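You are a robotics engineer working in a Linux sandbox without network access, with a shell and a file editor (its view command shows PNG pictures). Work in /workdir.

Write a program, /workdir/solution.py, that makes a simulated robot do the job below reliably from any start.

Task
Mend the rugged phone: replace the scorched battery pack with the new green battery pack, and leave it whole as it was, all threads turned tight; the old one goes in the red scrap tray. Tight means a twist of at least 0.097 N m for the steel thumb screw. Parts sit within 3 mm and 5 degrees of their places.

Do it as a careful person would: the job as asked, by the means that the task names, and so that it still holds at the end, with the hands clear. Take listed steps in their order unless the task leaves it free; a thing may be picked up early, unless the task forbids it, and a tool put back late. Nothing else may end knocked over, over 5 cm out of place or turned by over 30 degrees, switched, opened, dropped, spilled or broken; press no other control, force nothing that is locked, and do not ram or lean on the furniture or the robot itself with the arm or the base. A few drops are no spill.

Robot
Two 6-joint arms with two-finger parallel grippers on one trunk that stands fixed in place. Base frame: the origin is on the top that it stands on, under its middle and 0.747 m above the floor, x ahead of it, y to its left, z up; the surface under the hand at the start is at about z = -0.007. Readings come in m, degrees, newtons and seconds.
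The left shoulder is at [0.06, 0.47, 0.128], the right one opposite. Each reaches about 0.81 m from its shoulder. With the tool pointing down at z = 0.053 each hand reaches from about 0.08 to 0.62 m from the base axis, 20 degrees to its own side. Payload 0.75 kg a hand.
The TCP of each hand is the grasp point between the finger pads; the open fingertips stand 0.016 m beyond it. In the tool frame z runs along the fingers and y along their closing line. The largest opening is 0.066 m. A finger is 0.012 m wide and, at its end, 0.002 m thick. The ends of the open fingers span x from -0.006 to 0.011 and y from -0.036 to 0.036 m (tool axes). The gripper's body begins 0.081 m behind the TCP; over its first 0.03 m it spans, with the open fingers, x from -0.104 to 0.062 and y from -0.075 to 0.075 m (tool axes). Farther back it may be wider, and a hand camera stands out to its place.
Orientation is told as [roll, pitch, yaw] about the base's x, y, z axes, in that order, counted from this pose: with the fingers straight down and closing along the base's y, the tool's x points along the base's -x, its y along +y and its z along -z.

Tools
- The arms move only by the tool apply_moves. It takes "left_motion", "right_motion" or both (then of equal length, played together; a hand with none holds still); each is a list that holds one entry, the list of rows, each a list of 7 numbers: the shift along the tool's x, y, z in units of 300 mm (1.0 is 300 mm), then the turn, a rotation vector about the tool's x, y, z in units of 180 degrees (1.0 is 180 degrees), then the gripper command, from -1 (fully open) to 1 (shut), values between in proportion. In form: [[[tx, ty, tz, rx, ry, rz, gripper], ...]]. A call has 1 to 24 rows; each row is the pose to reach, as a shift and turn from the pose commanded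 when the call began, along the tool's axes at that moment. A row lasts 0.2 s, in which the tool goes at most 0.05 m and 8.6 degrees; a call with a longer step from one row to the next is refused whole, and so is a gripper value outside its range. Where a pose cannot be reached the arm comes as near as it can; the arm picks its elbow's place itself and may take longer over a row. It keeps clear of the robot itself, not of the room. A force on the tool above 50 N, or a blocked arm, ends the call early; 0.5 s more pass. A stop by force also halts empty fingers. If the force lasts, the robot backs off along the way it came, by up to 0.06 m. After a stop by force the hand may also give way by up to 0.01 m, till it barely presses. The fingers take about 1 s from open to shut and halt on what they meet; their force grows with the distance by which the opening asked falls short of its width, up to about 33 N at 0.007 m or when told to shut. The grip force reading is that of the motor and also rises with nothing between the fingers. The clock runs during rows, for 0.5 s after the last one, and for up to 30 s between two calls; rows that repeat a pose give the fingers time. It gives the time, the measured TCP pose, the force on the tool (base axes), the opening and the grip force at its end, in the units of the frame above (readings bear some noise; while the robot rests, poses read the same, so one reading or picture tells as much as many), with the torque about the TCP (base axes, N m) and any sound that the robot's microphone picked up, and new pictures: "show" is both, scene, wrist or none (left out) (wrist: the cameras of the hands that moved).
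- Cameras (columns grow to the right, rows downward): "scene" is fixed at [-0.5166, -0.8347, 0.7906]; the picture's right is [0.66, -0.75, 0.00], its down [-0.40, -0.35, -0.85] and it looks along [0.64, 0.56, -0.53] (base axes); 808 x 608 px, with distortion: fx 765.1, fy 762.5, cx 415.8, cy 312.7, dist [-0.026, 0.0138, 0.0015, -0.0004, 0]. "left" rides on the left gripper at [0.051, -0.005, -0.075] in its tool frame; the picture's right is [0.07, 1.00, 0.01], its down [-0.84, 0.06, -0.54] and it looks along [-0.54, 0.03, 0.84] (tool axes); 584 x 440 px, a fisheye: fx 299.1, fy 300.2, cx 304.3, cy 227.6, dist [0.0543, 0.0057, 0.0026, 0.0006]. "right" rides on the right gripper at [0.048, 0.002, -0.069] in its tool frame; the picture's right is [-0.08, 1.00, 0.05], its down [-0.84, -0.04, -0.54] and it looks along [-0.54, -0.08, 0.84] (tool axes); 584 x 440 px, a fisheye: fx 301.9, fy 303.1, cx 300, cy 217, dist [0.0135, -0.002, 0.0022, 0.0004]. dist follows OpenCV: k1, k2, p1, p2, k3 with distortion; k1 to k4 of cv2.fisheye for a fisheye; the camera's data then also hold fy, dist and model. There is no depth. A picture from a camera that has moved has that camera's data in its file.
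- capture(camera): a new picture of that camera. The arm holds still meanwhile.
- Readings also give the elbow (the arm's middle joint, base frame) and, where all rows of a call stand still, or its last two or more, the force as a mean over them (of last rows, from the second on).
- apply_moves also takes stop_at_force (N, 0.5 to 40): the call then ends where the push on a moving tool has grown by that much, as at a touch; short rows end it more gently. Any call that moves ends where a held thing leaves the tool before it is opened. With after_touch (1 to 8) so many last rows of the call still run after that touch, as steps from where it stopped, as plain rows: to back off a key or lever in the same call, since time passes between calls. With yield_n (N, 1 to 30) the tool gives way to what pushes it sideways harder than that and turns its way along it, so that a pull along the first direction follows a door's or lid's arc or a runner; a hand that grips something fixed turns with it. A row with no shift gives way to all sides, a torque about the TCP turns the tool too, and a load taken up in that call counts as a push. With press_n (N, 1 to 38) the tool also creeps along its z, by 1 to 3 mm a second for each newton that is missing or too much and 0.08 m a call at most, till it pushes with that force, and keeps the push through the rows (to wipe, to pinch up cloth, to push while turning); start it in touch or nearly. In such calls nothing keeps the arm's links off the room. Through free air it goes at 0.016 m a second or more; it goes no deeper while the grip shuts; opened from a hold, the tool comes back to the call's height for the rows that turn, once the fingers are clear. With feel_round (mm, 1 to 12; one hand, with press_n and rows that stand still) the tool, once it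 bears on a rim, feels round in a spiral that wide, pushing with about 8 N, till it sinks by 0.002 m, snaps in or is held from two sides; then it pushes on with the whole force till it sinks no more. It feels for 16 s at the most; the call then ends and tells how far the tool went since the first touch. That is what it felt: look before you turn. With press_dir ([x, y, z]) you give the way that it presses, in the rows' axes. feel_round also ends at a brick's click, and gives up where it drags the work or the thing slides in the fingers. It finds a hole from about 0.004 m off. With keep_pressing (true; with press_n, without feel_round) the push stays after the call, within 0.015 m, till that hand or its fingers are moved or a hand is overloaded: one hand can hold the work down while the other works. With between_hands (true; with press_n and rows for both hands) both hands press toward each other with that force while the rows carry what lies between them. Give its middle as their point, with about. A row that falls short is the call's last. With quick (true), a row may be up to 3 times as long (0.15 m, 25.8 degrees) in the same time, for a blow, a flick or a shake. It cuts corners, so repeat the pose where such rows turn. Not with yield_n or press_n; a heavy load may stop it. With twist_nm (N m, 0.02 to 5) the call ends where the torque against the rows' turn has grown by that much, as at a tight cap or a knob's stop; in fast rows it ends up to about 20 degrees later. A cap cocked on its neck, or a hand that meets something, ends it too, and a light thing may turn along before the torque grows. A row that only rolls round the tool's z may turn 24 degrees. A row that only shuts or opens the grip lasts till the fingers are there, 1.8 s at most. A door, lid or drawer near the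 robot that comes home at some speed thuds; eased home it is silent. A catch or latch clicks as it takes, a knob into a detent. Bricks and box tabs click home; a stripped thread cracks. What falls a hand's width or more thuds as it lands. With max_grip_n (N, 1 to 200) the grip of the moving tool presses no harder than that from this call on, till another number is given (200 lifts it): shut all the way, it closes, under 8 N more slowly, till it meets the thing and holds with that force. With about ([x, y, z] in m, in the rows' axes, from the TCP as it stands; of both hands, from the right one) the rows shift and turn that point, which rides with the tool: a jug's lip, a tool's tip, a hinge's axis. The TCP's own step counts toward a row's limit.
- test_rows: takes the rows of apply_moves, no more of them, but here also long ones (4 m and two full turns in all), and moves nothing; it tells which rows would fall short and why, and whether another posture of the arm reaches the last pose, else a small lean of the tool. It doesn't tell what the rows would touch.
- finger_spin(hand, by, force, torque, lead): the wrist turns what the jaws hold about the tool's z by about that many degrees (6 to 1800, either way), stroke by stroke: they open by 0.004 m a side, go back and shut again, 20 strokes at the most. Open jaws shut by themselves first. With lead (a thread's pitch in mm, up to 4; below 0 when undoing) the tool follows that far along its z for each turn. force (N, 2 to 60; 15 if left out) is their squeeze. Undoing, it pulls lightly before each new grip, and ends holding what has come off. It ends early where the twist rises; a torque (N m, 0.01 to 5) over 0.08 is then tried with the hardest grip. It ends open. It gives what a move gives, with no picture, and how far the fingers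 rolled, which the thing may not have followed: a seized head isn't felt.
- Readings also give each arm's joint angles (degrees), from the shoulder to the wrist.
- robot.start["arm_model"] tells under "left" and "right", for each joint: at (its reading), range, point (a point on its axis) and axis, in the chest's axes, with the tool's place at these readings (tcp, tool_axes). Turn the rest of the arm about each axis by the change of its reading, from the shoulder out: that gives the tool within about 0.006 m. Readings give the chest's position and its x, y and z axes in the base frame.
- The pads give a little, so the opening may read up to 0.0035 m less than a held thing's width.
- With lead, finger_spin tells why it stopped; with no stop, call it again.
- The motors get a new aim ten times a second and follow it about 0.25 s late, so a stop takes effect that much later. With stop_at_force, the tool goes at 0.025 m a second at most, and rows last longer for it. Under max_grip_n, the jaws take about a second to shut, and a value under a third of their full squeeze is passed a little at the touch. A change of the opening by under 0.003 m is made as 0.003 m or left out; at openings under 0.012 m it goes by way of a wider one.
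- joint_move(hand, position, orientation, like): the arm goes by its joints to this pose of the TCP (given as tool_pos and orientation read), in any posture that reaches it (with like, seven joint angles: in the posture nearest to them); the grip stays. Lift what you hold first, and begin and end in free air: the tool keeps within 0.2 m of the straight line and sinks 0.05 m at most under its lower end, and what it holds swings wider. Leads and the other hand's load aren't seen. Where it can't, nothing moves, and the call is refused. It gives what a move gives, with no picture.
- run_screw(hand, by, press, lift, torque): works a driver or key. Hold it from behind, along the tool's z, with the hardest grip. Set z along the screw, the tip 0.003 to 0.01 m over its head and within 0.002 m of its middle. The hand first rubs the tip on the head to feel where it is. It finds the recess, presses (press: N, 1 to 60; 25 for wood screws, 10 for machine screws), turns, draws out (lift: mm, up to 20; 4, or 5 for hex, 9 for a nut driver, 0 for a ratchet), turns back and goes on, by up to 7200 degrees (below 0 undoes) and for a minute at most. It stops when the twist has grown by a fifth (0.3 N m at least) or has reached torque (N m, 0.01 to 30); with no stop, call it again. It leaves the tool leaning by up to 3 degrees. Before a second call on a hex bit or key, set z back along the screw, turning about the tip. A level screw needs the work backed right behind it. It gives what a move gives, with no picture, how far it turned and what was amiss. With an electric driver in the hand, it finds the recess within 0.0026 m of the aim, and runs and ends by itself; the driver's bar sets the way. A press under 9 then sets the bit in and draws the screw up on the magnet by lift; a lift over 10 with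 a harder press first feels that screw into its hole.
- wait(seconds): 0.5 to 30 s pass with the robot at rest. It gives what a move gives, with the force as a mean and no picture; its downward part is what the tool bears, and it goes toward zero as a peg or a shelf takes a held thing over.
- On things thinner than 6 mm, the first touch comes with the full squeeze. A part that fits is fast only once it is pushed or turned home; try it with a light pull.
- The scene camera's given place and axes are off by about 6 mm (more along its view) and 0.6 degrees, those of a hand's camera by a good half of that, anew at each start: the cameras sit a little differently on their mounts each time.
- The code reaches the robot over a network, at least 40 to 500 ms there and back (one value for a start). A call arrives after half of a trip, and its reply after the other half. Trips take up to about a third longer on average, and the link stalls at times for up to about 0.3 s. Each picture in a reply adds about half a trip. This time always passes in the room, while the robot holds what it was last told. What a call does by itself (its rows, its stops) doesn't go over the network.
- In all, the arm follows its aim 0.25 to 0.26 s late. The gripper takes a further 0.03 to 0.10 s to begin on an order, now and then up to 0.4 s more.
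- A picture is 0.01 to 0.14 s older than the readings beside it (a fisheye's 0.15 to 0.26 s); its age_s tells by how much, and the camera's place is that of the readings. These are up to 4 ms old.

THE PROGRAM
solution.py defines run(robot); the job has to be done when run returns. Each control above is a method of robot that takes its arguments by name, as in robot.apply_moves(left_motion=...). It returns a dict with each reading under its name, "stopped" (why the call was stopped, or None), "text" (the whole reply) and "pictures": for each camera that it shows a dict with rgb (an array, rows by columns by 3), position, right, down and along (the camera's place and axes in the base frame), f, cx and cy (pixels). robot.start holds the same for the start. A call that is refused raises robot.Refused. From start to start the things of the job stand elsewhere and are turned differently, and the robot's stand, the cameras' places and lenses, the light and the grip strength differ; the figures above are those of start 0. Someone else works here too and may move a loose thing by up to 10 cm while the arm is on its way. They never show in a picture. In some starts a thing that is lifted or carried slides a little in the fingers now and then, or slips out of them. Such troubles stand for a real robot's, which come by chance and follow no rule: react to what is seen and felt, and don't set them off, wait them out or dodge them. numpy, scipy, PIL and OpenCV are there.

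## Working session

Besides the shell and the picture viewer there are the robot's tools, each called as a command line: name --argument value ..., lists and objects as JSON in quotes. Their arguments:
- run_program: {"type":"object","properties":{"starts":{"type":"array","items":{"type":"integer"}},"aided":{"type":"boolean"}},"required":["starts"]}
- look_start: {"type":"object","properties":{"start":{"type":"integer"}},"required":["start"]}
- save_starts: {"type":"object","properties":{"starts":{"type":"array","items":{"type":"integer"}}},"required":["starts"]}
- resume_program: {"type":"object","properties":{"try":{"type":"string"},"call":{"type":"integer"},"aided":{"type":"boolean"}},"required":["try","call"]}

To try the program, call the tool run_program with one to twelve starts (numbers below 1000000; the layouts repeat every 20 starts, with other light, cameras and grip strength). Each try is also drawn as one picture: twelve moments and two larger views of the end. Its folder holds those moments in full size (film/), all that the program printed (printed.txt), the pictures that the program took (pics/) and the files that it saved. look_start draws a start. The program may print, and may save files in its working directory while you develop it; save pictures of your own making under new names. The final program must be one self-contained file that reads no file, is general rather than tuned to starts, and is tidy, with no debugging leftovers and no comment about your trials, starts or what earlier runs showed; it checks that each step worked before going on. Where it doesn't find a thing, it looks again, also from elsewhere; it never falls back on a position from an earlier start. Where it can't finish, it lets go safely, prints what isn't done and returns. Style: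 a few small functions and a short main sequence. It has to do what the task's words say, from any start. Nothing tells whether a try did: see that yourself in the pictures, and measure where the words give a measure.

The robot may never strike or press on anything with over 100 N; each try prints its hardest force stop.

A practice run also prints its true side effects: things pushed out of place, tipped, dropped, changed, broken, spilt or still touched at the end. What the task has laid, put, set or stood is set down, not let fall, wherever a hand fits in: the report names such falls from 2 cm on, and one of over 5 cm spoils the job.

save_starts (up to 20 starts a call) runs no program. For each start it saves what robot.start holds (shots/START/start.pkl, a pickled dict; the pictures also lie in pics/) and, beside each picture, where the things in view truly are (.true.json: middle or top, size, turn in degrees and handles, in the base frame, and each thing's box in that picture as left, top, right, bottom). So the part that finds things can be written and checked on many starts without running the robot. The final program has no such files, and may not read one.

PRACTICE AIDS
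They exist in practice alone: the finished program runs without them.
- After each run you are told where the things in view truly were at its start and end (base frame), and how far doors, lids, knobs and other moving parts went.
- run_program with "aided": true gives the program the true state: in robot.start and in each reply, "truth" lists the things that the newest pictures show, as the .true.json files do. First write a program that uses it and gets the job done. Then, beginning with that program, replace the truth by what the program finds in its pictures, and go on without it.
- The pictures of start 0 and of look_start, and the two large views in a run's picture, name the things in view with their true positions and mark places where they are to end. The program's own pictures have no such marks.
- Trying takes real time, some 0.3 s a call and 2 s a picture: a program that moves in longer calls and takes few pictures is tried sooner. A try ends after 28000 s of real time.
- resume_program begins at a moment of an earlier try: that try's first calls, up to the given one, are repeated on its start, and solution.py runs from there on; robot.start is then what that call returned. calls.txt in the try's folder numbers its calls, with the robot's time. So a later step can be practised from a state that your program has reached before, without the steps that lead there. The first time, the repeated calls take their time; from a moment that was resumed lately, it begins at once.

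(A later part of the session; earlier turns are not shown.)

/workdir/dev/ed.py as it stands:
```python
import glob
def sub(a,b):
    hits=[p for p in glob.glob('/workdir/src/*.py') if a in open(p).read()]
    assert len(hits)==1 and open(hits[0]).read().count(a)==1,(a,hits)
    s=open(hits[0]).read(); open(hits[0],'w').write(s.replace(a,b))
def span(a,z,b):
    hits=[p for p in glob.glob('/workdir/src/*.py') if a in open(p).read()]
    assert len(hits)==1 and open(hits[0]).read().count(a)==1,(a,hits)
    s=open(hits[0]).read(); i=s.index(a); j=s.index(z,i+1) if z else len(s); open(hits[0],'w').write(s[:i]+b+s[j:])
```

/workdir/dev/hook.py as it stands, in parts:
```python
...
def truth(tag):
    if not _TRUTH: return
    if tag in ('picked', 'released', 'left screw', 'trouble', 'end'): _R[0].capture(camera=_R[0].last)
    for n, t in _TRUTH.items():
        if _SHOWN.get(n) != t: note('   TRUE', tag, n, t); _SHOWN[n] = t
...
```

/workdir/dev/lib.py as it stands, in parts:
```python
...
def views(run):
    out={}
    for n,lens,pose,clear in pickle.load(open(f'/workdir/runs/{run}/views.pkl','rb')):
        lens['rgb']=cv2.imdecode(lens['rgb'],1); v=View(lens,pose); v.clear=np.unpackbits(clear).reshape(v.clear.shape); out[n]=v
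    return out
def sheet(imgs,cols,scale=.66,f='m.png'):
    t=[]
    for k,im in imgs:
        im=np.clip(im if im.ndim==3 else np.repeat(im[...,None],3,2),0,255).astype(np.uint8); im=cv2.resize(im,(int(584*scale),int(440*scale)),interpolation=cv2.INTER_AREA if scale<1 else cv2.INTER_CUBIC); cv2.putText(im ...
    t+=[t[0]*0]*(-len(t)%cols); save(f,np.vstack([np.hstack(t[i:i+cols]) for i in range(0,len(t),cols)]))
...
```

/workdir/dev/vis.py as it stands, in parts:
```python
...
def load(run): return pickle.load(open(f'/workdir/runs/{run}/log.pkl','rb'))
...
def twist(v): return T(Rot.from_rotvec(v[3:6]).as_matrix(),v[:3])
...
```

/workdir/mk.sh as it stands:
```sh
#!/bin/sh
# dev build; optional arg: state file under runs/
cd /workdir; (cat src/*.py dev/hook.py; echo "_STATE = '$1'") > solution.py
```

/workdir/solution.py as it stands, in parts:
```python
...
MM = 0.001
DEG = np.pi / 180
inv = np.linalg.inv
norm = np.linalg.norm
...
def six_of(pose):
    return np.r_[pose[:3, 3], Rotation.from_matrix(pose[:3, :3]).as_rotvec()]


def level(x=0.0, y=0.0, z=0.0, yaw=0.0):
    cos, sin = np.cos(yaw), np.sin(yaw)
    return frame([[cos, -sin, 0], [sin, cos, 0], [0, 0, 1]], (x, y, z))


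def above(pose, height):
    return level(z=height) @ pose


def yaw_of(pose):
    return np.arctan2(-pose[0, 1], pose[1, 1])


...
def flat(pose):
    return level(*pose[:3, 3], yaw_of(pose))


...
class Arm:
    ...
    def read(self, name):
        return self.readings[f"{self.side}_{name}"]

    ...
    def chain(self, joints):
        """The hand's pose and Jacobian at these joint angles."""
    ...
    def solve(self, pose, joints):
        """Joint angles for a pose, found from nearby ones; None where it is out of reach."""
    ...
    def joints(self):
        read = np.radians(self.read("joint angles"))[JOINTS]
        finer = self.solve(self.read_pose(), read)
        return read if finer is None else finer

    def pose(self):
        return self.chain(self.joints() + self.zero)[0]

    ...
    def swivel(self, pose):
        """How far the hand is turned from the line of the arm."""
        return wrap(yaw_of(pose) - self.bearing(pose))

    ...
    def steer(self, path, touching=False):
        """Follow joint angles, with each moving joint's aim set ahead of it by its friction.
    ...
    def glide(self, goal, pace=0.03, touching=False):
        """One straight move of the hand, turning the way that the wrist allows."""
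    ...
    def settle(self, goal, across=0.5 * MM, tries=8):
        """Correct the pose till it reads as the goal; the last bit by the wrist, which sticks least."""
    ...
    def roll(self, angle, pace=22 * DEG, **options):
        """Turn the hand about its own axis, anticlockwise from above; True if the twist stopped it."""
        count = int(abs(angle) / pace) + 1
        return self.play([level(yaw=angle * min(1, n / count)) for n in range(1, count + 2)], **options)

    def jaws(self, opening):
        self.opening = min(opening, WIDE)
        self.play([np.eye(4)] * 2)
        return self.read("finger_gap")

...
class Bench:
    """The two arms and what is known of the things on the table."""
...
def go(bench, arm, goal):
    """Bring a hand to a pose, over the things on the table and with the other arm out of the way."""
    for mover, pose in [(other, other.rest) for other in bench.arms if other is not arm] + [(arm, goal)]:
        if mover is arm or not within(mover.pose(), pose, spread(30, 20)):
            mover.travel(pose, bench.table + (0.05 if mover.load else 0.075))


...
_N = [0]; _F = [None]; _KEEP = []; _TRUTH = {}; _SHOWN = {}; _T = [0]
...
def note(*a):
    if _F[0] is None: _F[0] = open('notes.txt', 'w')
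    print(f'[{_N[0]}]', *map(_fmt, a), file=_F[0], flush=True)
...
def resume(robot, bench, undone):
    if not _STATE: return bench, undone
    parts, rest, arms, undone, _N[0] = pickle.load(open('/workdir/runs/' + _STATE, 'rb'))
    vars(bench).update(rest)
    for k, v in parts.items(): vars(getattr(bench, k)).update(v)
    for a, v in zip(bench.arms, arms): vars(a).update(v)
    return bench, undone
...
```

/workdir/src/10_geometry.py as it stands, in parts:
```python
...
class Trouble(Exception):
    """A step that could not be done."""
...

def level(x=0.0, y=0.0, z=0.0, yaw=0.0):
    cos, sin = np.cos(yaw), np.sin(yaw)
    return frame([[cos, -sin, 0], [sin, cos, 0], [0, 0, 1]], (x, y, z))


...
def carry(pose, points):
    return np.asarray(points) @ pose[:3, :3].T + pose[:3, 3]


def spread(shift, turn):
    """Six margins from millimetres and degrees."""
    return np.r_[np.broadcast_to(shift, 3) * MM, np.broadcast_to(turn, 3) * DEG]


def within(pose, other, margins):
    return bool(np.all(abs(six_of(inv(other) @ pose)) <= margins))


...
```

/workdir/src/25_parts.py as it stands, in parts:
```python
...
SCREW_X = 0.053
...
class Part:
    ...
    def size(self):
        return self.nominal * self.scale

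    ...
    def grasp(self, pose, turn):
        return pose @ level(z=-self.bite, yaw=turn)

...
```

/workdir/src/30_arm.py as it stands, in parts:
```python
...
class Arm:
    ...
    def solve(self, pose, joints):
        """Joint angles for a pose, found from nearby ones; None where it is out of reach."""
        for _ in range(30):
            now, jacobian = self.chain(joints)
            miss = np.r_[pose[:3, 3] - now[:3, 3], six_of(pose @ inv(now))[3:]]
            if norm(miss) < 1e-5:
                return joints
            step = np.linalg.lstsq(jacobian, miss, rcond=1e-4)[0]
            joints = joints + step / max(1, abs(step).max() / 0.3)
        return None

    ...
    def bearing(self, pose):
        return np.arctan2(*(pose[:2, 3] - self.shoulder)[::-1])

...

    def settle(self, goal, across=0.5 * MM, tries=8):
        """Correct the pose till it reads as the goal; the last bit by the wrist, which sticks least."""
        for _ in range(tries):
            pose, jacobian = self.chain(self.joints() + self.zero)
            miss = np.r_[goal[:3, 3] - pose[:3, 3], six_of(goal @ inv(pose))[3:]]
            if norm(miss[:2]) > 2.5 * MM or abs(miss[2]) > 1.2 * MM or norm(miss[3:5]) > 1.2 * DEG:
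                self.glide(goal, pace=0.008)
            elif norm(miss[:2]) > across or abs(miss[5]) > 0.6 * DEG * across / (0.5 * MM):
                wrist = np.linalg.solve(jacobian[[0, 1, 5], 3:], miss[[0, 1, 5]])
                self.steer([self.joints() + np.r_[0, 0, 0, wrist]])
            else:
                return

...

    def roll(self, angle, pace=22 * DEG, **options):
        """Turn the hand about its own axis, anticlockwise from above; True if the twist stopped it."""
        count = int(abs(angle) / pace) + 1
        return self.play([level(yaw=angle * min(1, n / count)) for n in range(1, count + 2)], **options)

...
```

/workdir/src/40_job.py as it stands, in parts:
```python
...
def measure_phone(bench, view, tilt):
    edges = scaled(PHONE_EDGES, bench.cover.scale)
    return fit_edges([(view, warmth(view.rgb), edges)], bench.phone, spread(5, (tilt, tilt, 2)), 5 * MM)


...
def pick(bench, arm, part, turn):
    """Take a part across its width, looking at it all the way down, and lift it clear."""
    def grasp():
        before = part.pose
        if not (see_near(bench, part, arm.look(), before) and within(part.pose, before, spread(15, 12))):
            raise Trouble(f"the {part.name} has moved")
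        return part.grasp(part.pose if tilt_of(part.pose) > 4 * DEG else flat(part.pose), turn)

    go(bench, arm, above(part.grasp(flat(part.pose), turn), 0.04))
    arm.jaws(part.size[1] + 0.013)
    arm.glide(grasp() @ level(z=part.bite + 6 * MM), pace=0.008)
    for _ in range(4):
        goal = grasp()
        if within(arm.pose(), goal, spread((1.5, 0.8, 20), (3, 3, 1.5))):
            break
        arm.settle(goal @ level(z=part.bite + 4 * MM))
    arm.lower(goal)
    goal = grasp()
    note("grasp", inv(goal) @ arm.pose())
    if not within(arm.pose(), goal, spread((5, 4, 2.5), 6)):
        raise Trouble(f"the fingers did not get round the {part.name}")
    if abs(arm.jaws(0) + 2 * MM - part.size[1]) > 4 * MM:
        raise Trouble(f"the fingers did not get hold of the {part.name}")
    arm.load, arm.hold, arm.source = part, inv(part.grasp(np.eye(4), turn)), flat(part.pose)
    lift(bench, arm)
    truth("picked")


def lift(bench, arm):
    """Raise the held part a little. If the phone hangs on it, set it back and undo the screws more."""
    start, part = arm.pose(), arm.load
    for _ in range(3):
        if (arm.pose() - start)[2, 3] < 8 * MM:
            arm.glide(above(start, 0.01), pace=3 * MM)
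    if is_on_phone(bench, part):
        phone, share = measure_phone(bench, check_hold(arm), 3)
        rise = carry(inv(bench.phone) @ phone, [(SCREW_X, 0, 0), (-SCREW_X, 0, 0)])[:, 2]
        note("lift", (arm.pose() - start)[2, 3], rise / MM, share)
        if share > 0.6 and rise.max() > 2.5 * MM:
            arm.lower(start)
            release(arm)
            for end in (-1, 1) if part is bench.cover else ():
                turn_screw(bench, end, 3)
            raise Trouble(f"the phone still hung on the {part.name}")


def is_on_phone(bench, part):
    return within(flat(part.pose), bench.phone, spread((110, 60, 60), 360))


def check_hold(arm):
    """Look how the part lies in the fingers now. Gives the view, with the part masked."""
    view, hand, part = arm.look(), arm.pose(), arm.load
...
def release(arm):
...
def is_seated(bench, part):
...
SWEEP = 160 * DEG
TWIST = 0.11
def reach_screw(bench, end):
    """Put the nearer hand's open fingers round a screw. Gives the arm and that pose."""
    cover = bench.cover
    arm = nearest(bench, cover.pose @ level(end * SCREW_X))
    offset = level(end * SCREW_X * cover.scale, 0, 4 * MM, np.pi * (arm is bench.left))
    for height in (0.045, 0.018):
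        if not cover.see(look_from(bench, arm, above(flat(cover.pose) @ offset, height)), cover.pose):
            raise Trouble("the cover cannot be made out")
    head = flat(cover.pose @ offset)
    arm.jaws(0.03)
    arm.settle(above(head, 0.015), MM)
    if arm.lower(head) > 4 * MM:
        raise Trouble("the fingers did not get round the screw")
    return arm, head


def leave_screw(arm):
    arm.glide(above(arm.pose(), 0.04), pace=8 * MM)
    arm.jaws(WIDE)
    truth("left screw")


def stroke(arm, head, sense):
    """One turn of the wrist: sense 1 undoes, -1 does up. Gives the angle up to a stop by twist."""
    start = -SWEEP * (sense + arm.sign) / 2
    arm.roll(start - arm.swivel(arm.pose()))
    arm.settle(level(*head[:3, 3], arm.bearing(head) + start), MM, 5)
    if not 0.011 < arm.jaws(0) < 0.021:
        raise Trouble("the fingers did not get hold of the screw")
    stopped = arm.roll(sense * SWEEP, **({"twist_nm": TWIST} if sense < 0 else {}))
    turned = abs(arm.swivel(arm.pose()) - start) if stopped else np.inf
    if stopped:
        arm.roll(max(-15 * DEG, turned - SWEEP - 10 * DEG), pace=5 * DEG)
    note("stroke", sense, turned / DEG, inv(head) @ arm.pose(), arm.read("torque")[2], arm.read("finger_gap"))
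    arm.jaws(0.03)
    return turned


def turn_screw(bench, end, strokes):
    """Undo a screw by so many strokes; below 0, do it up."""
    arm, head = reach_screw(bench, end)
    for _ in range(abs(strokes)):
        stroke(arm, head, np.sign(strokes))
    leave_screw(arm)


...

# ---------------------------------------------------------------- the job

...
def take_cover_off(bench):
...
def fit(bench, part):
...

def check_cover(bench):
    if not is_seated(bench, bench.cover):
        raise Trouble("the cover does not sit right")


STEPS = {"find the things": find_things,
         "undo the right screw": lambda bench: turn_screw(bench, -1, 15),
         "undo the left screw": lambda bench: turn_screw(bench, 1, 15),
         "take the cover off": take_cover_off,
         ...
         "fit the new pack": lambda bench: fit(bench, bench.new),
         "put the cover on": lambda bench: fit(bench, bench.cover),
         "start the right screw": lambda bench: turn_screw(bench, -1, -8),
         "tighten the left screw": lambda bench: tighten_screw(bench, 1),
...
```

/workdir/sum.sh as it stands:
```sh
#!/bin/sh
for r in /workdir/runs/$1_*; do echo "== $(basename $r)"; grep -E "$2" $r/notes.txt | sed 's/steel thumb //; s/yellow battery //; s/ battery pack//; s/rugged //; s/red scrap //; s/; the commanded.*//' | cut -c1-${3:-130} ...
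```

```bash
cd /workdir && cat runs/019*/notes.txt | grep -v TRUE | cut -c1-190
```

```text
[47] begin <365.2 15.3 31.3|0.2 0.3 -55.8> [-4.6, 5.2, -1.5] [-0.05, -0.11, -0.09] 0.0301
[48]     [(0.352, 0.109, 0.025, -83.0, 0), (0.365, 0.011, 0.03, 15.0, 0)] [(0.359, 0.06, 0.023, -83.0, 0)] [(0.357, 0.071, 0.011, -83.0, 0)]
[58] grip <365.0 14.4 31.3|0.2 -0.0 -135.3> [-6.0, 8.5, 0.3] [-0.24, -0.12, -0.04] 0.0143
[59]     [(0.352, 0.109, 0.025, -83.0, 0), (0.364, 0.011, 0.03, 15.0, 0)] [(0.358, 0.06, 0.023, -83.0, 0)] [(0.357, 0.071, 0.011, -83.0, 0)]
[60] ccw20 <365.1 14.1 31.1|0.2 -0.1 -116.4> [4.8, -6.2, 5.1] [0.1, 0.05, -0.3] 0.0143
[61]     [(0.352, 0.109, 0.025, -83.0, 0), (0.364, 0.011, 0.03, 15.0, 0)] [(0.358, 0.06, 0.023, -83.0, 0)] [(0.357, 0.071, 0.011, -83.0, 0)]
[62] cw60 <364.8 14.4 31.1|0.3 0.2 -175.2> [-4.6, 5.8, 0.0] [-0.1, -0.01, 0.07] 0.0143
[63]     [(0.352, 0.109, 0.025, -83.0, 0), (0.364, 0.011, 0.029, -44.0, 0)] [(0.358, 0.06, 0.023, -83.0, 0)] [(0.357, 0.071, 0.011, -83.0, 0)]
[64] ccw50 <364.9 14.3 31.1|0.3 -0.1 -125.7> [-2.8, 3.8, 1.7] [-0.12, -0.06, -0.07] 0.0143
[65]     [(0.352, 0.109, 0.025, -83.0, 0), (0.364, 0.011, 0.03, 6.0, 0)] [(0.358, 0.06, 0.023, -83.0, 0)] [(0.357, 0.071, 0.011, -83.0, 0)]
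[66] ccw30 <365.2 14.3 31.2|0.4 -0.3 -95.8> [2.0, -2.7, 2.9] [0.08, 0.07, -0.07] 0.0143
[67]     [(0.352, 0.109, 0.025, -83.0, 0), (0.364, 0.011, 0.03, 36.0, 0)] [(0.358, 0.06, 0.023, -83.0, 0)] [(0.357, 0.071, 0.011, -83.0, 0)]
[68] up <365.0 14.5 34.4|0.3 -0.3 -95.6> [4.0, -6.3, -1.9] [-0.07, -0.04, -0.02] 0.0143
[69]     [(0.352, 0.109, 0.025, -83.0, 0), (0.364, 0.011, 0.033, 36.0, 0)] [(0.358, 0.06, 0.023, -83.0, 0)] [(0.357, 0.071, 0.011, -83.0, 0)]
[70] ccw30 <365.4 14.3 35.8|0.1 -0.5 -65.9> [4.2, -5.6, -0.9] [-0.01, -0.08, -0.12] 0.0143
[71]     [(0.352, 0.109, 0.025, -83.0, 0), (0.364, 0.011, 0.034, 65.0, 0)] [(0.358, 0.06, 0.023, -83.0, 0)] [(0.357, 0.071, 0.011, -83.0, 0)]
[72] open <364.7 15.0 37.4|0.0 -0.1 -65.6> [-1.8, 3.7, -2.0] [-0.02, -0.09, -0.09] 0.0301
[73]     [(0.352, 0.109, 0.025, -83.0, 0), (0.364, 0.011, 0.03, 69.0, 0)] [(0.358, 0.06, 0.023, -83.0, 0)] [(0.357, 0.071, 0.011, -83.0, 0)]
```

```bash
cd /workdir && cat > dev/x.py <<'E'

def _run(robot):
    bench, _ = resume(robot, Bench(robot), []); arm = bench.left; robot.last = 'left'; arm.opening = .03
    def scr():
        robot.capture(camera='left'); return min(_TRUTH['steel thumb screw'], key=lambda s: s[1])
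    head = flat(arm.pose())
    def grip():
        arm.jaws(.03); arm.roll(-100 * DEG - arm.swivel(arm.pose())); arm.settle(level(*head[:3, 3], yaw_of(arm.pose())), .6 * MM); arm.jaws(0)
    def free():
        arm.roll(-60 * DEG, pace=10 * DEG); arm.roll(85 * DEG, pace=10 * DEG)
    def test(tag, *a):
        s0 = scr(); arm.roll(25 * DEG, pace=5 * DEG); s1 = scr(); t = arm.read('torque')[2]
        note(tag, *a, '->', s0, s1[3], 'BLOCKED' if t < -.2 else 'free', t)
        if t < -.2: free()
        grip()
    grip(); free(); test('base')
    for up in (2, 3, 4, 5, 7):
        arm.glide(above(arm.pose(), up * MM), pace=MM); s = scr(); grip(); test('drop', s)
    for cw in (5, 10, 20, 40):
        arm.roll(-cw * DEG, pace=5 * DEG); arm.roll(cw * DEG, pace=5 * DEG); test('cw', cw)
    for d in (3, 6):
        p = arm.pose(); arm.glide(above(p, -d * MM), pace=MM, touching=True); f = arm.read('contact_force'); s = scr(); arm.glide(p, pace=MM); grip(); test('press', f, s)
    for d in ((3, 0), (-3, 0), (0, 3), (0, -3), (5, 0)):
        p = arm.pose(); arm.glide(level(d[0] * MM, d[1] * MM) @ p, pace=MM); s = scr(); arm.glide(p, pace=MM); grip(); test('side', s)
    arm.jaws(.03)
E
./mk.sh 018_start9/state47.pkl; cat dev/x.py >> solution.py
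```

```text
(no output)
```

resume_program --try "018_start9" --call 146 --aided true

```text
start 9: the program ran to its end; ended at 693 s after 328 calls; force stops 0; side effects: the hand isn't clear of mend old; picture: runs/020_start9/film.png
truly, at the start (base frame, m): new green battery pack middle [0.223, 0.171, 0.003], turned 99.0 degrees; yellow battery cover middle [0.358, 0.06, 0.023], turned -83.0 degrees; steel thumb screw middle [0.353, 0.109, 0.025], turned -83.0 degrees; steel thumb screw middle [0.364, 0.01, 0.027], turned -34.0 degrees; red scrap tray top [0.382, -0.156, 0.001], turned -83.0 degrees; red scrap tray middle [0.382, -0.156, 0.011], turned -83.0 degrees; rugged phone middle [0.357, 0.071, 0.011], turned -83.0 degrees; leaflet middle [0.544, 0.212, 0.135], turned -73.0 degrees
truly, at the end (base frame, m): new green battery pack middle [0.223, 0.171, 0.003], turned 99.0 degrees; yellow battery cover middle [0.358, 0.06, 0.023], turned -83.0 degrees; steel thumb screw middle [0.352, 0.109, 0.025], turned -83.0 degrees; steel thumb screw middle [0.364, 0.011, 0.03], turned 89.0 degrees; red scrap tray top [0.382, -0.156, 0.001], turned -83.0 degrees; rugged phone middle [0.357, 0.071, 0.011], turned -83.0 degrees; red scrap tray middle [0.382, -0.156, 0.011], turned -83.0 degrees; leaflet middle [0.544, 0.212, 0.135], turned -73.0 degrees
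```

```bash
cd /workdir && cat runs/020*/notes.txt | grep -v TRUE | cut -c1-190
```

```text
[56] base -> (0.364, 0.011, 0.03, 37.0, 0) 61 free -0.1
[81] drop (0.364, 0.011, 0.031, 60.0, 0) -> (0.364, 0.011, 0.031, 63.0, 0) 88 free -0.07
[103] drop (0.364, 0.011, 0.033, 95.0, 0) -> (0.364, 0.011, 0.03, 98.0, 0) 123 free -0.08
[122] drop (0.363, 0.012, 0.035, 127.0, 0) -> (0.364, 0.011, 0.031, 130.0, 0) 133 free -0.2
[141] drop (0.363, 0.012, 0.032, 131.0, 0) -> (0.364, 0.011, 0.03, 128.0, 0) 153 free -0.02
[167] drop (0.364, 0.011, 0.035, 154.0, 0) -> (0.364, 0.011, 0.03, 161.0, 0) 162 free -0.19
[176] cw 5 -> (0.364, 0.011, 0.03, 161.0, 0) 163 BLOCKED -0.21
[192] cw 10 -> (0.364, 0.011, 0.03, -173.0, 0) -148 free -0.08
[202] cw 20 -> (0.365, 0.011, 0.03, -155.0, 0) -155 BLOCKED -0.34
[220] cw 40 -> (0.364, 0.011, 0.031, -131.0, 0) -106 free -0.07
[245] press [3.3, -6.3, 8.6] (0.364, 0.011, 0.03, -109.0, 0) -> (0.364, 0.011, 0.031, -111.0, 0) -86 free -0.06
[260] press [3.7, -5.6, 11.5] (0.364, 0.011, 0.03, -85.0, 0) -> (0.364, 0.011, 0.03, -85.0, 0) -60 free -0.05
[284] side (0.365, 0.01, 0.032, -60.0, 0) -> (0.365, 0.01, 0.03, -63.0, 0) -38 free -0.09
[309] side (0.364, 0.011, 0.03, -12.0, 0) -> (0.364, 0.011, 0.03, -19.0, 0) 6 free -0.09
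[335] side (0.364, 0.011, 0.03, 5.0, 0) -> (0.364, 0.011, 0.03, 10.0, 0) 34 free -0.07
[355] side (0.364, 0.01, 0.03, 35.0, 0) -> (0.364, 0.011, 0.03, 34.0, 0) 59 free -0.05
[369] side (0.365, 0.011, 0.03, 58.0, 0) -> (0.364, 0.011, 0.03, 64.0, 0) 88 free -0.04
```

```bash
cd /workdir && for r in runs/018*; do echo $r $(grep 'stroke -1' $r/notes.txt | awk '{ if ($4=="inf") printf "%d ", $(NF-1)*100; else printf "[%d:%d z%s] ", $4, $(NF-1)*100, $7}'); done
```

```text
runs/018_start0 7 10 10 15 12 9 9 13 11 6 11 12 2 7 8 10 12 10 8 8 8 9 5 [62:32 z0.2|-0.3] [7:21 z-0.1|-0.1] 6 8 9 6 13 11 14 [49:19 z-0.6|0.1] [9:31 z-0.4|0.3]
runs/018_start13 8 12 7 9 10 9 14 12 10 7 10 8 6 7 10 9 7 10 [118:25 z1.0|-0.1] [11:6 z3.8|-0.6] 11 5 [117:18 z-0.8|-0.4] [5:21 z-0.8|0.3]
runs/018_start2 14 10 6 7 7 10 8 12 9 11 9 11 12 12 10 9 11 10 7 7 11 [61:20 z-0.3|-0.1] [10:15 z0.1|-0.4] 12 10 4 11 7 [58:26 z0.9|0.4] [9:21 z0.8|0.5]
runs/018_start3 12 15 10 15 11 8 10 8 13 8 11 11 11 15 7 15 14 11 18 [37:24 z0.5|0.2] [13:21 z0.5|-0.2] 13 10 17 [36:21 z-0.5|0.5] [12:24 z-0.4|0.5]
runs/018_start8 7 12 7 10 10 12 9 6 3 8 13 7 15 8 11 10 6 13 11 [152:12 z0.7|-0.1] 24 [8:26 z1.0|-0.5] [31:21 z1.1|-0.6] 7 8 10 16 [40:24 z-1.0|0.3] [14:15 z-0.7|0.5]
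runs/018_start9 10 7 9 7 10 11 9 9 [64:-16 z-0.7|-0.8] 5 7 5 11 9 5 10 7 14 5 11 3 8 8 6 [51:7 z-0.2|-0.0] [7:20 z-0.5|0.2] [5:6 z-0.9|-0.6] 6 8 6 6 10 11 [159:20 z2.2|0.4] [9:16 z0.5|-0.0]
```

```bash
cd /workdir && python - <<'E'
import json,glob
for s in (0,2,9):
    d=json.load(open(glob.glob(f'shots/{s}/pics/*scene.true.json')[0])); d=d if isinstance(d,list) else d.get('things',d)
    print([ (t['name'][:12],t['size']) for t in d if 'size' in t and ('screw' in t['name'] or 'cover' in t['name'])])
E
cat > /tmp/e2.py <<'E'
exec(open('/workdir/dev/lib.py').read())
V=views('018_start8'); ks=[k for k in V if 345<k<388]; print(ks); sheet([(k,V[k].rgb) for k in (ks[-6],ks[-4],379)],3,.9)
E
python /tmp/e2.py
```

```text
[('yellow batte', [0.124, 0.056, 0.011]), ('steel thumb ', [0.017, 0.017, 0.025]), ('steel thumb ', [0.017, 0.017, 0.025])]
[('yellow batte', [0.135, 0.061, 0.012]), ('steel thumb ', [0.018, 0.018, 0.027]), ('steel thumb ', [0.018, 0.018, 0.027])]
[('yellow batte', [0.12, 0.054, 0.01]), ('steel thumb ', [0.016, 0.016, 0.024]), ('steel thumb ', [0.016, 0.016, 0.024])]
[348, 351, 353, 355, 361, 363, 372, 379, 387]
```

View /workdir/pics/m.png

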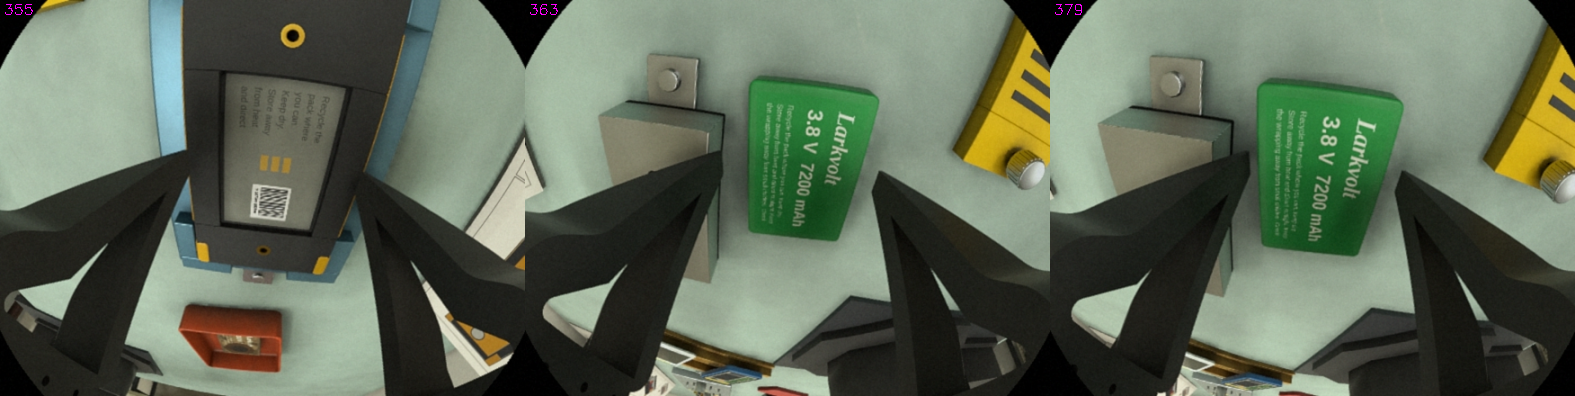

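```bash
cd /workdir && cat > dev/x.py <<'E'

def nudge(self, goal, mode, touching=False):
    pose, jacobian = self.chain(self.joints() + self.zero)
    miss = np.r_[goal[:3, 3] - pose[:3, 3], six_of(goal @ inv(pose))[3:]]
    step = np.zeros(6)
    if mode == 'all': step = np.linalg.solve(jacobian, miss * [0, 0, 1, 0, 0, 0])
    if mode == 'elbow': step[2] = miss[2] / jacobian[2, 2]
    step[3:] += np.linalg.solve(jacobian[[0, 1, 5], 3:], (GAIN * miss - jacobian @ step)[[0, 1, 5]])
    self.steer([self.joints() + step * s for s in ((0.5, 1) if touching else (1,))], touching)
def settle2(self, goal, mode, across=.6 * MM, tries=10):
    for _ in range(tries):
        pose = self.pose(); miss = np.r_[goal[:3, 3] - pose[:3, 3], six_of(goal @ inv(pose))[3:]]
        if norm(miss[:2]) > 3 * MM or abs(miss[2]) > (1.2 if mode == 'old' else 5) * MM or norm(miss[3:5]) > 1.2 * DEG: self.glide(goal, pace=0.008)
        elif abs(miss[2]) > 1.2 * MM: nudge(self, goal, mode)
        elif norm(miss[:2]) > across: nudge(self, goal, 'wrist')
        else: return
def _run(robot):
    global GAIN
    bench = Bench(robot)
    for arm, xy in ((bench.right, (.3, -.1)), (bench.left, (.3, .03))):
        head = level(*xy, .06, -arm.sign * 90 * DEG); go(bench, arm, head)
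        for mode, GAIN in (('old', 1), ('all', 1), ('elbow', 1), ('elbow', .6)):
            C = []; E = []
            for k in range(12):
                arm.glide(level(*np.random.randn(2) * 2 * MM) @ above(head, .006 if k % 2 else -.006)); n = _N[0]
                settle2(arm, head, mode); C.append(_N[0] - n)
                for s in range(2):
                    g = above(head, (arm.pose() - head)[2, 3] - .0045)
                    arm.glide(g, pace=.002, touching=True) if mode == 'old' else nudge(arm, g, 'all', True)
                    E.append((arm.pose() - g)[:3, 3] / MM)
            E = np.array(E); rms = lambda e: np.sqrt(np.mean(e ** 2))
            note(arm.side, mode, GAIN, 'calls', np.mean(C), 'xy', np.array([rms(norm(E[s::2, :2], axis=1)) for s in (0, 1)]), 'z', np.array([rms(E[s::2, 2]) for s in (0, 1)]))
        arm.glide(above(head, .05))
E
./mk.sh; cat dev/x.py >> solution.py
```

```text
(no output)
```

run_program --starts '[9,13]' --aided true

```text
start 9: the program ran to its end; ended at 1057 s after 792 calls; force stops 0; side effects: none; picture: runs/021_start9/film.png
truly, at the start (base frame, m): new green battery pack middle [0.223, 0.171, 0.003], turned 99.0 degrees; yellow battery cover middle [0.358, 0.06, 0.023], turned -83.0 degrees; steel thumb screw middle [0.353, 0.109, 0.025], turned -83.0 degrees; steel thumb screw middle [0.364, 0.01, 0.027], turned -34.0 degrees; red scrap tray top [0.382, -0.156, 0.001], turned -83.0 degrees; red scrap tray middle [0.382, -0.156, 0.011], turned -83.0 degrees; rugged phone middle [0.357, 0.071, 0.011], turned -83.0 degrees; leaflet middle [0.544, 0.212, 0.135], turned -73.0 degrees
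truly, at the end (base frame, m): new green battery pack middle [0.223, 0.171, 0.003], turned 99.0 degrees; yellow battery cover middle [0.358, 0.06, 0.023], turned -83.0 degrees; steel thumb screw middle [0.353, 0.109, 0.025], turned -83.0 degrees; steel thumb screw middle [0.364, 0.01, 0.027], turned -34.0 degrees; red scrap tray top [0.382, -0.156, 0.001], turned -83.0 degrees; rugged phone middle [0.357, 0.071, 0.011], turned -83.0 degrees; red scrap tray middle [0.382, -0.156, 0.011], turned -83.0 degrees; leaflet middle [0.544, 0.212, 0.135], turned -73.0 degrees

start 13: the program ran to its end; ended at 857 s after 725 calls; force stops 0; side effects: none; picture: runs/021_start13/film.png
truly, at the start (base frame, m): new green battery pack middle [0.222, -0.038, -0.003], turned -156.0 degrees; yellow battery cover middle [0.346, -0.101, 0.019], turned -96.0 degrees; steel thumb screw middle [0.351, -0.047, 0.022], turned -96.0 degrees; steel thumb screw middle [0.341, -0.154, 0.023], turned -21.0 degrees; red scrap tray top [0.302, -0.336, -0.005], turned -96.0 degrees; leaflet middle [0.536, 0.017, 0.122], turned -90.0 degrees; rugged phone middle [0.347, -0.088, 0.007], turned -96.0 degrees; red scrap tray middle [0.302, -0.336, 0.006], turned -96.0 degrees; screenless blue phone middle [0.343, 0.417, 0.012], turned -43.0 degrees
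truly, at the end (base frame, m): new green battery pack middle [0.222, -0.038, -0.003], turned -156.0 degrees; yellow battery cover middle [0.346, -0.101, 0.019], turned -96.0 degrees; steel thumb screw middle [0.351, -0.047, 0.022], turned -96.0 degrees; steel thumb screw middle [0.341, -0.154, 0.023], turned -21.0 degrees; red scrap tray top [0.302, -0.336, -0.005], turned -96.0 degrees; rugged phone middle [0.347, -0.088, 0.007], turned -96.0 degrees; red scrap tray middle [0.302, -0.336, 0.006], turned -96.0 degrees; leaflet middle [0.536, 0.017, 0.122], turned -90.0 degrees; screenless blue phone middle [0.343, 0.417, 0.012], turned -43.0 degrees; ribbed parts rest middle [0.377, 0.453, 0.0], turned -43.0 degrees
```

```bash
cd /workdir && ./sum.sh 021 'calls|CRASH|Error'
```

```text
== 021_start13
[83] right old 1 calls 3.667 xy [1.46 1.4 ] z [1.44 1.22]
[169] right all 1 calls 4.167 xy [0.94 0.9 ] z [0.97 0.86]
[273] right elbow 1 calls 5.667 xy [1.57 0.59] z [0.99 0.57]
[380] right elbow 0.6 calls 5.917 xy [1.13 1.15] z [1.46 0.94]
[459] left old 1 calls 3.25 xy [1.63 1.19] z [1.68 1.59]
[550] left all 1 calls 4.583 xy [1.48 1.05] z [1.51 1.98]
[634] left elbow 1 calls 4 xy [0.88 0.81] z [1.97 1.7 ]
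[723] left elbow 0.6 calls 4.417 xy [1.16 1.11] z [2.27 2.09]
== 021_start9
[87] right old 1 calls 4 xy [1.63 1.53] z [1.6  0.93]
[169] right all 1 calls 3.833 xy [1.26 0.91] z [1.12 1.03]
[261] right elbow 1 calls 4.667 xy [1.34 0.75] z [1.02 0.87]
[370] right elbow 0.6 calls 6.083 xy [1.03 0.91] z [1.1  0.84]
[472] left old 1 calls 5.167 xy [1.22 1.45] z [1.63 2.16]
[572] left all 1 calls 5.333 xy [1.09 0.97] z [2.04 1.3 ]
[680] left elbow 1 calls 6 xy [1.31 1.3 ] z [1.88 1.85]
[790] left elbow 0.6 calls 6.167 xy [1.82 1.04] z [1.58 1.57]
```

```bash
cd /workdir && cat > /tmp/p.py <<'E'
exec(open('/workdir/dev/ed.py').read())
span("    def settle(","    def roll",'''    def nudge(self, goal, rise=0.0, touching=False):
        """A small move: up or down with the whole arm, over the goal with the wrist, which sticks least."""
        pose, jacobian = self.chain(self.joints() + self.zero)
        step = np.linalg.solve(jacobian, [0, 0, rise, 0, 0, 0])
        step[3:] += np.linalg.solve(jacobian[[0, 1, 5], 3:], way_to(goal, pose)[[0, 1, 5]])
        self.steer([self.joints() + step / 2, self.joints() + step], touching)

    def settle(self, goal, across=0.6 * MM, tries=8):
        """Correct the pose till it reads as the goal."""
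        for _ in range(tries):
            miss = way_to(goal, self.pose())
            if norm(miss[:2]) > 3 * MM or abs(miss[2]) > 5 * MM or norm(miss[3:5]) > DEG:
                self.glide(goal, pace=0.008)
            elif abs(miss[2]) > 1.3 * MM:
                self.nudge(goal, miss[2])
            elif norm(miss[:2]) > across or abs(miss[5]) > across / 0.05:
                self.nudge(goal)
            else:
                return

    def lower(self, goal, extra=0.0):
        """Go down in short steps to extra below the goal, or till something bears; the height left."""
        left = aim = (self.pose() - goal)[2, 3]
        while left + extra > 0.8 * MM:
            aim -= np.clip(left + extra, 1.5 * MM, 4.5 * MM)
            self.nudge(goal, aim - left, touching=True)
            left = (self.pose() - goal)[2, 3]
            note("  lower", inv(goal) @ self.pose(), self.read("contact_force"))
            if not self.held_up:
                aim = left
            elif left - aim > 7 * MM or self.read("contact_force")[2] > 7:
                break
        return left

''')
sub("miss = np.r_[pose[:3, 3] - now[:3, 3], six_of(pose @ inv(now))[3:]]","miss = way_to(pose, now)")
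sub("def level(",'''def way_to(goal, pose):
    """The shift and turn, along the base's axes, that lead from a pose to a goal."""
    return np.r_[(goal - pose)[:3, 3], six_of(goal @ inv(pose))[3:]]


def level(''')
sub("    arm.jaws(part.size[1] + 0.013)\n","    arm.jaws(part.size[1] + 0.01)\n")
sub('''    arm.lower(goal)
    goal = grasp()
''','''    if arm.lower(goal) > 1.5 * MM:
        arm.jaws(part.size[1] + 3 * MM)
        arm.lower(goal)
    goal = grasp()
''')
sub('''    if not within(arm.pose(), goal, spread((5, 4, 2.5), 6)):''','''    if not within(arm.pose(), above(goal, -1.5 * MM), spread((6, 5, 4), 6)):''')
span("def lift(","def is_on_phone",'''def lift(bench, arm):
    """Raise the held part a little. If the phone hangs on it, set it back and undo the screws more."""
    def phone_heights():
        phone, _ = measure_phone(bench, check_hold(arm), 3)
        return carry(phone, [(SCREW_X, 0, 0), (-SCREW_X, 0, 0)])[:, 2]

    start, part = arm.pose(), arm.load
    before = phone_heights() if is_on_phone(bench, part) else None
    for height in (6.5, 7.5, 8.5):
        if (arm.pose() - start)[2, 3] < 7 * MM:
            arm.nudge(start, max(height * MM - (arm.pose() - start)[2, 3], 1.5 * MM))
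    if before is not None:
        rise = phone_heights() - before
        note("lift", (arm.pose() - start)[2, 3], rise / MM)
        if rise.max() > 1.7 * MM:
            arm.lower(start)
            release(arm)
            for end in (-1, 1) if part is bench.cover else ():
                undo_screw(bench, end, 3)
            raise Trouble(f"the phone still hung on the {part.name}")
    arm.glide(above(start, 0.012), pace=3 * MM)


''')
sub('''        arm.lower(goal)
        goal = aim()
        truth("lowered")
        if (arm.pose() - goal)[2, 3] < 0.42 * part.entry:
''','''        finger_room = max(0, (bench.phone - goal)[2, 3])
        arm.lower(above(goal, finger_room))
        goal = aim()
        truth("lowered")
        if (arm.pose() - goal)[2, 3] < max(0.42 * part.entry, finger_room + MM):
''')
span("def stroke(","# ---------------------------------------------------------------- the job",'''def grip_screw(arm, head, swivel):
    arm.roll(swivel - arm.swivel(arm.pose()), pace=22 * DEG)
    arm.settle(level(*head[:3, 3], arm.bearing(head) + swivel), MM, 6)
    if not 0.011 < arm.jaws(0) < 0.021:
        raise Trouble("the fingers did not get hold of the screw")


def stroke(arm, head, sense):
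    """One turn of the wrist: sense 1 undoes, -1 does up. Gives the angle up to a stop by twist."""
    start = -SWEEP * (sense + arm.sign) / 2
    grip_screw(arm, head, start)
    turned = np.inf
    if arm.roll(sense * SWEEP, twist_nm=TWIST):
        turned = abs(arm.swivel(arm.pose()) - start)
        arm.roll(sense * 12 * DEG, pace=5 * DEG)
    note("stroke", sense, turned / DEG, inv(head) @ arm.pose(), arm.read("torque")[2], arm.read("finger_gap"))
    arm.jaws(0.03)
    return turned


def wind(arm, head, sense, strokes):
    """Turn a screw stroke by stroke; True if it comes to a stop that holds in a fresh grip too."""
    return any(stroke(arm, head, sense) < np.inf and stroke(arm, head, sense) < 40 * DEG
               for _ in range(strokes))


def undo_screw(bench, end, strokes=17):
    """Turn a screw out of its thread, and to and fro over the thread's start, where it may hang."""
    arm, head = reach_screw(bench, end)
    wind(arm, head, 1, strokes)
    grip_screw(arm, head, -SWEEP * arm.sign / 2)
    arm.roll(-60 * DEG, twist_nm=TWIST)
    arm.roll(100 * DEG)
    note("freed", arm.read("torque")[2])
    arm.jaws(0.03)
    leave_screw(arm)


def start_screw(bench, end):
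    arm, head = reach_screw(bench, end)
    wind(arm, head, -1, 7)
    leave_screw(arm)


def tighten_screw(bench, end):
    arm, head = reach_screw(bench, end)
    if not wind(arm, head, -1, 22):
        raise Trouble("a screw does not get tight")
    leave_screw(arm)


''')
sub("def roll(self, angle, pace=22 * DEG","def roll(self, angle, pace=13 * DEG")
sub("0, 4 * MM, np.pi * (arm is bench.left))","0, 3.3 * MM, np.pi * (arm is bench.left))")
sub("turn_screw(bench, -1, 15)","undo_screw(bench, -1)")
sub("turn_screw(bench, 1, 15)","undo_screw(bench, 1)")
sub("turn_screw(bench, -1, -8)","start_screw(bench, -1)")
sub('''lambda bench: fit(bench, bench.cover),''','''put_cover_on,''')
sub("def check_cover(",'''def put_cover_on(bench):
    if not is_seated(bench, bench.cover):
        take_cover_off(bench)
        fit(bench, bench.new)
        fit(bench, bench.cover)


def check_cover(''')
E
python /tmp/p.py && ./mk.sh
```

```text
(no output)
```

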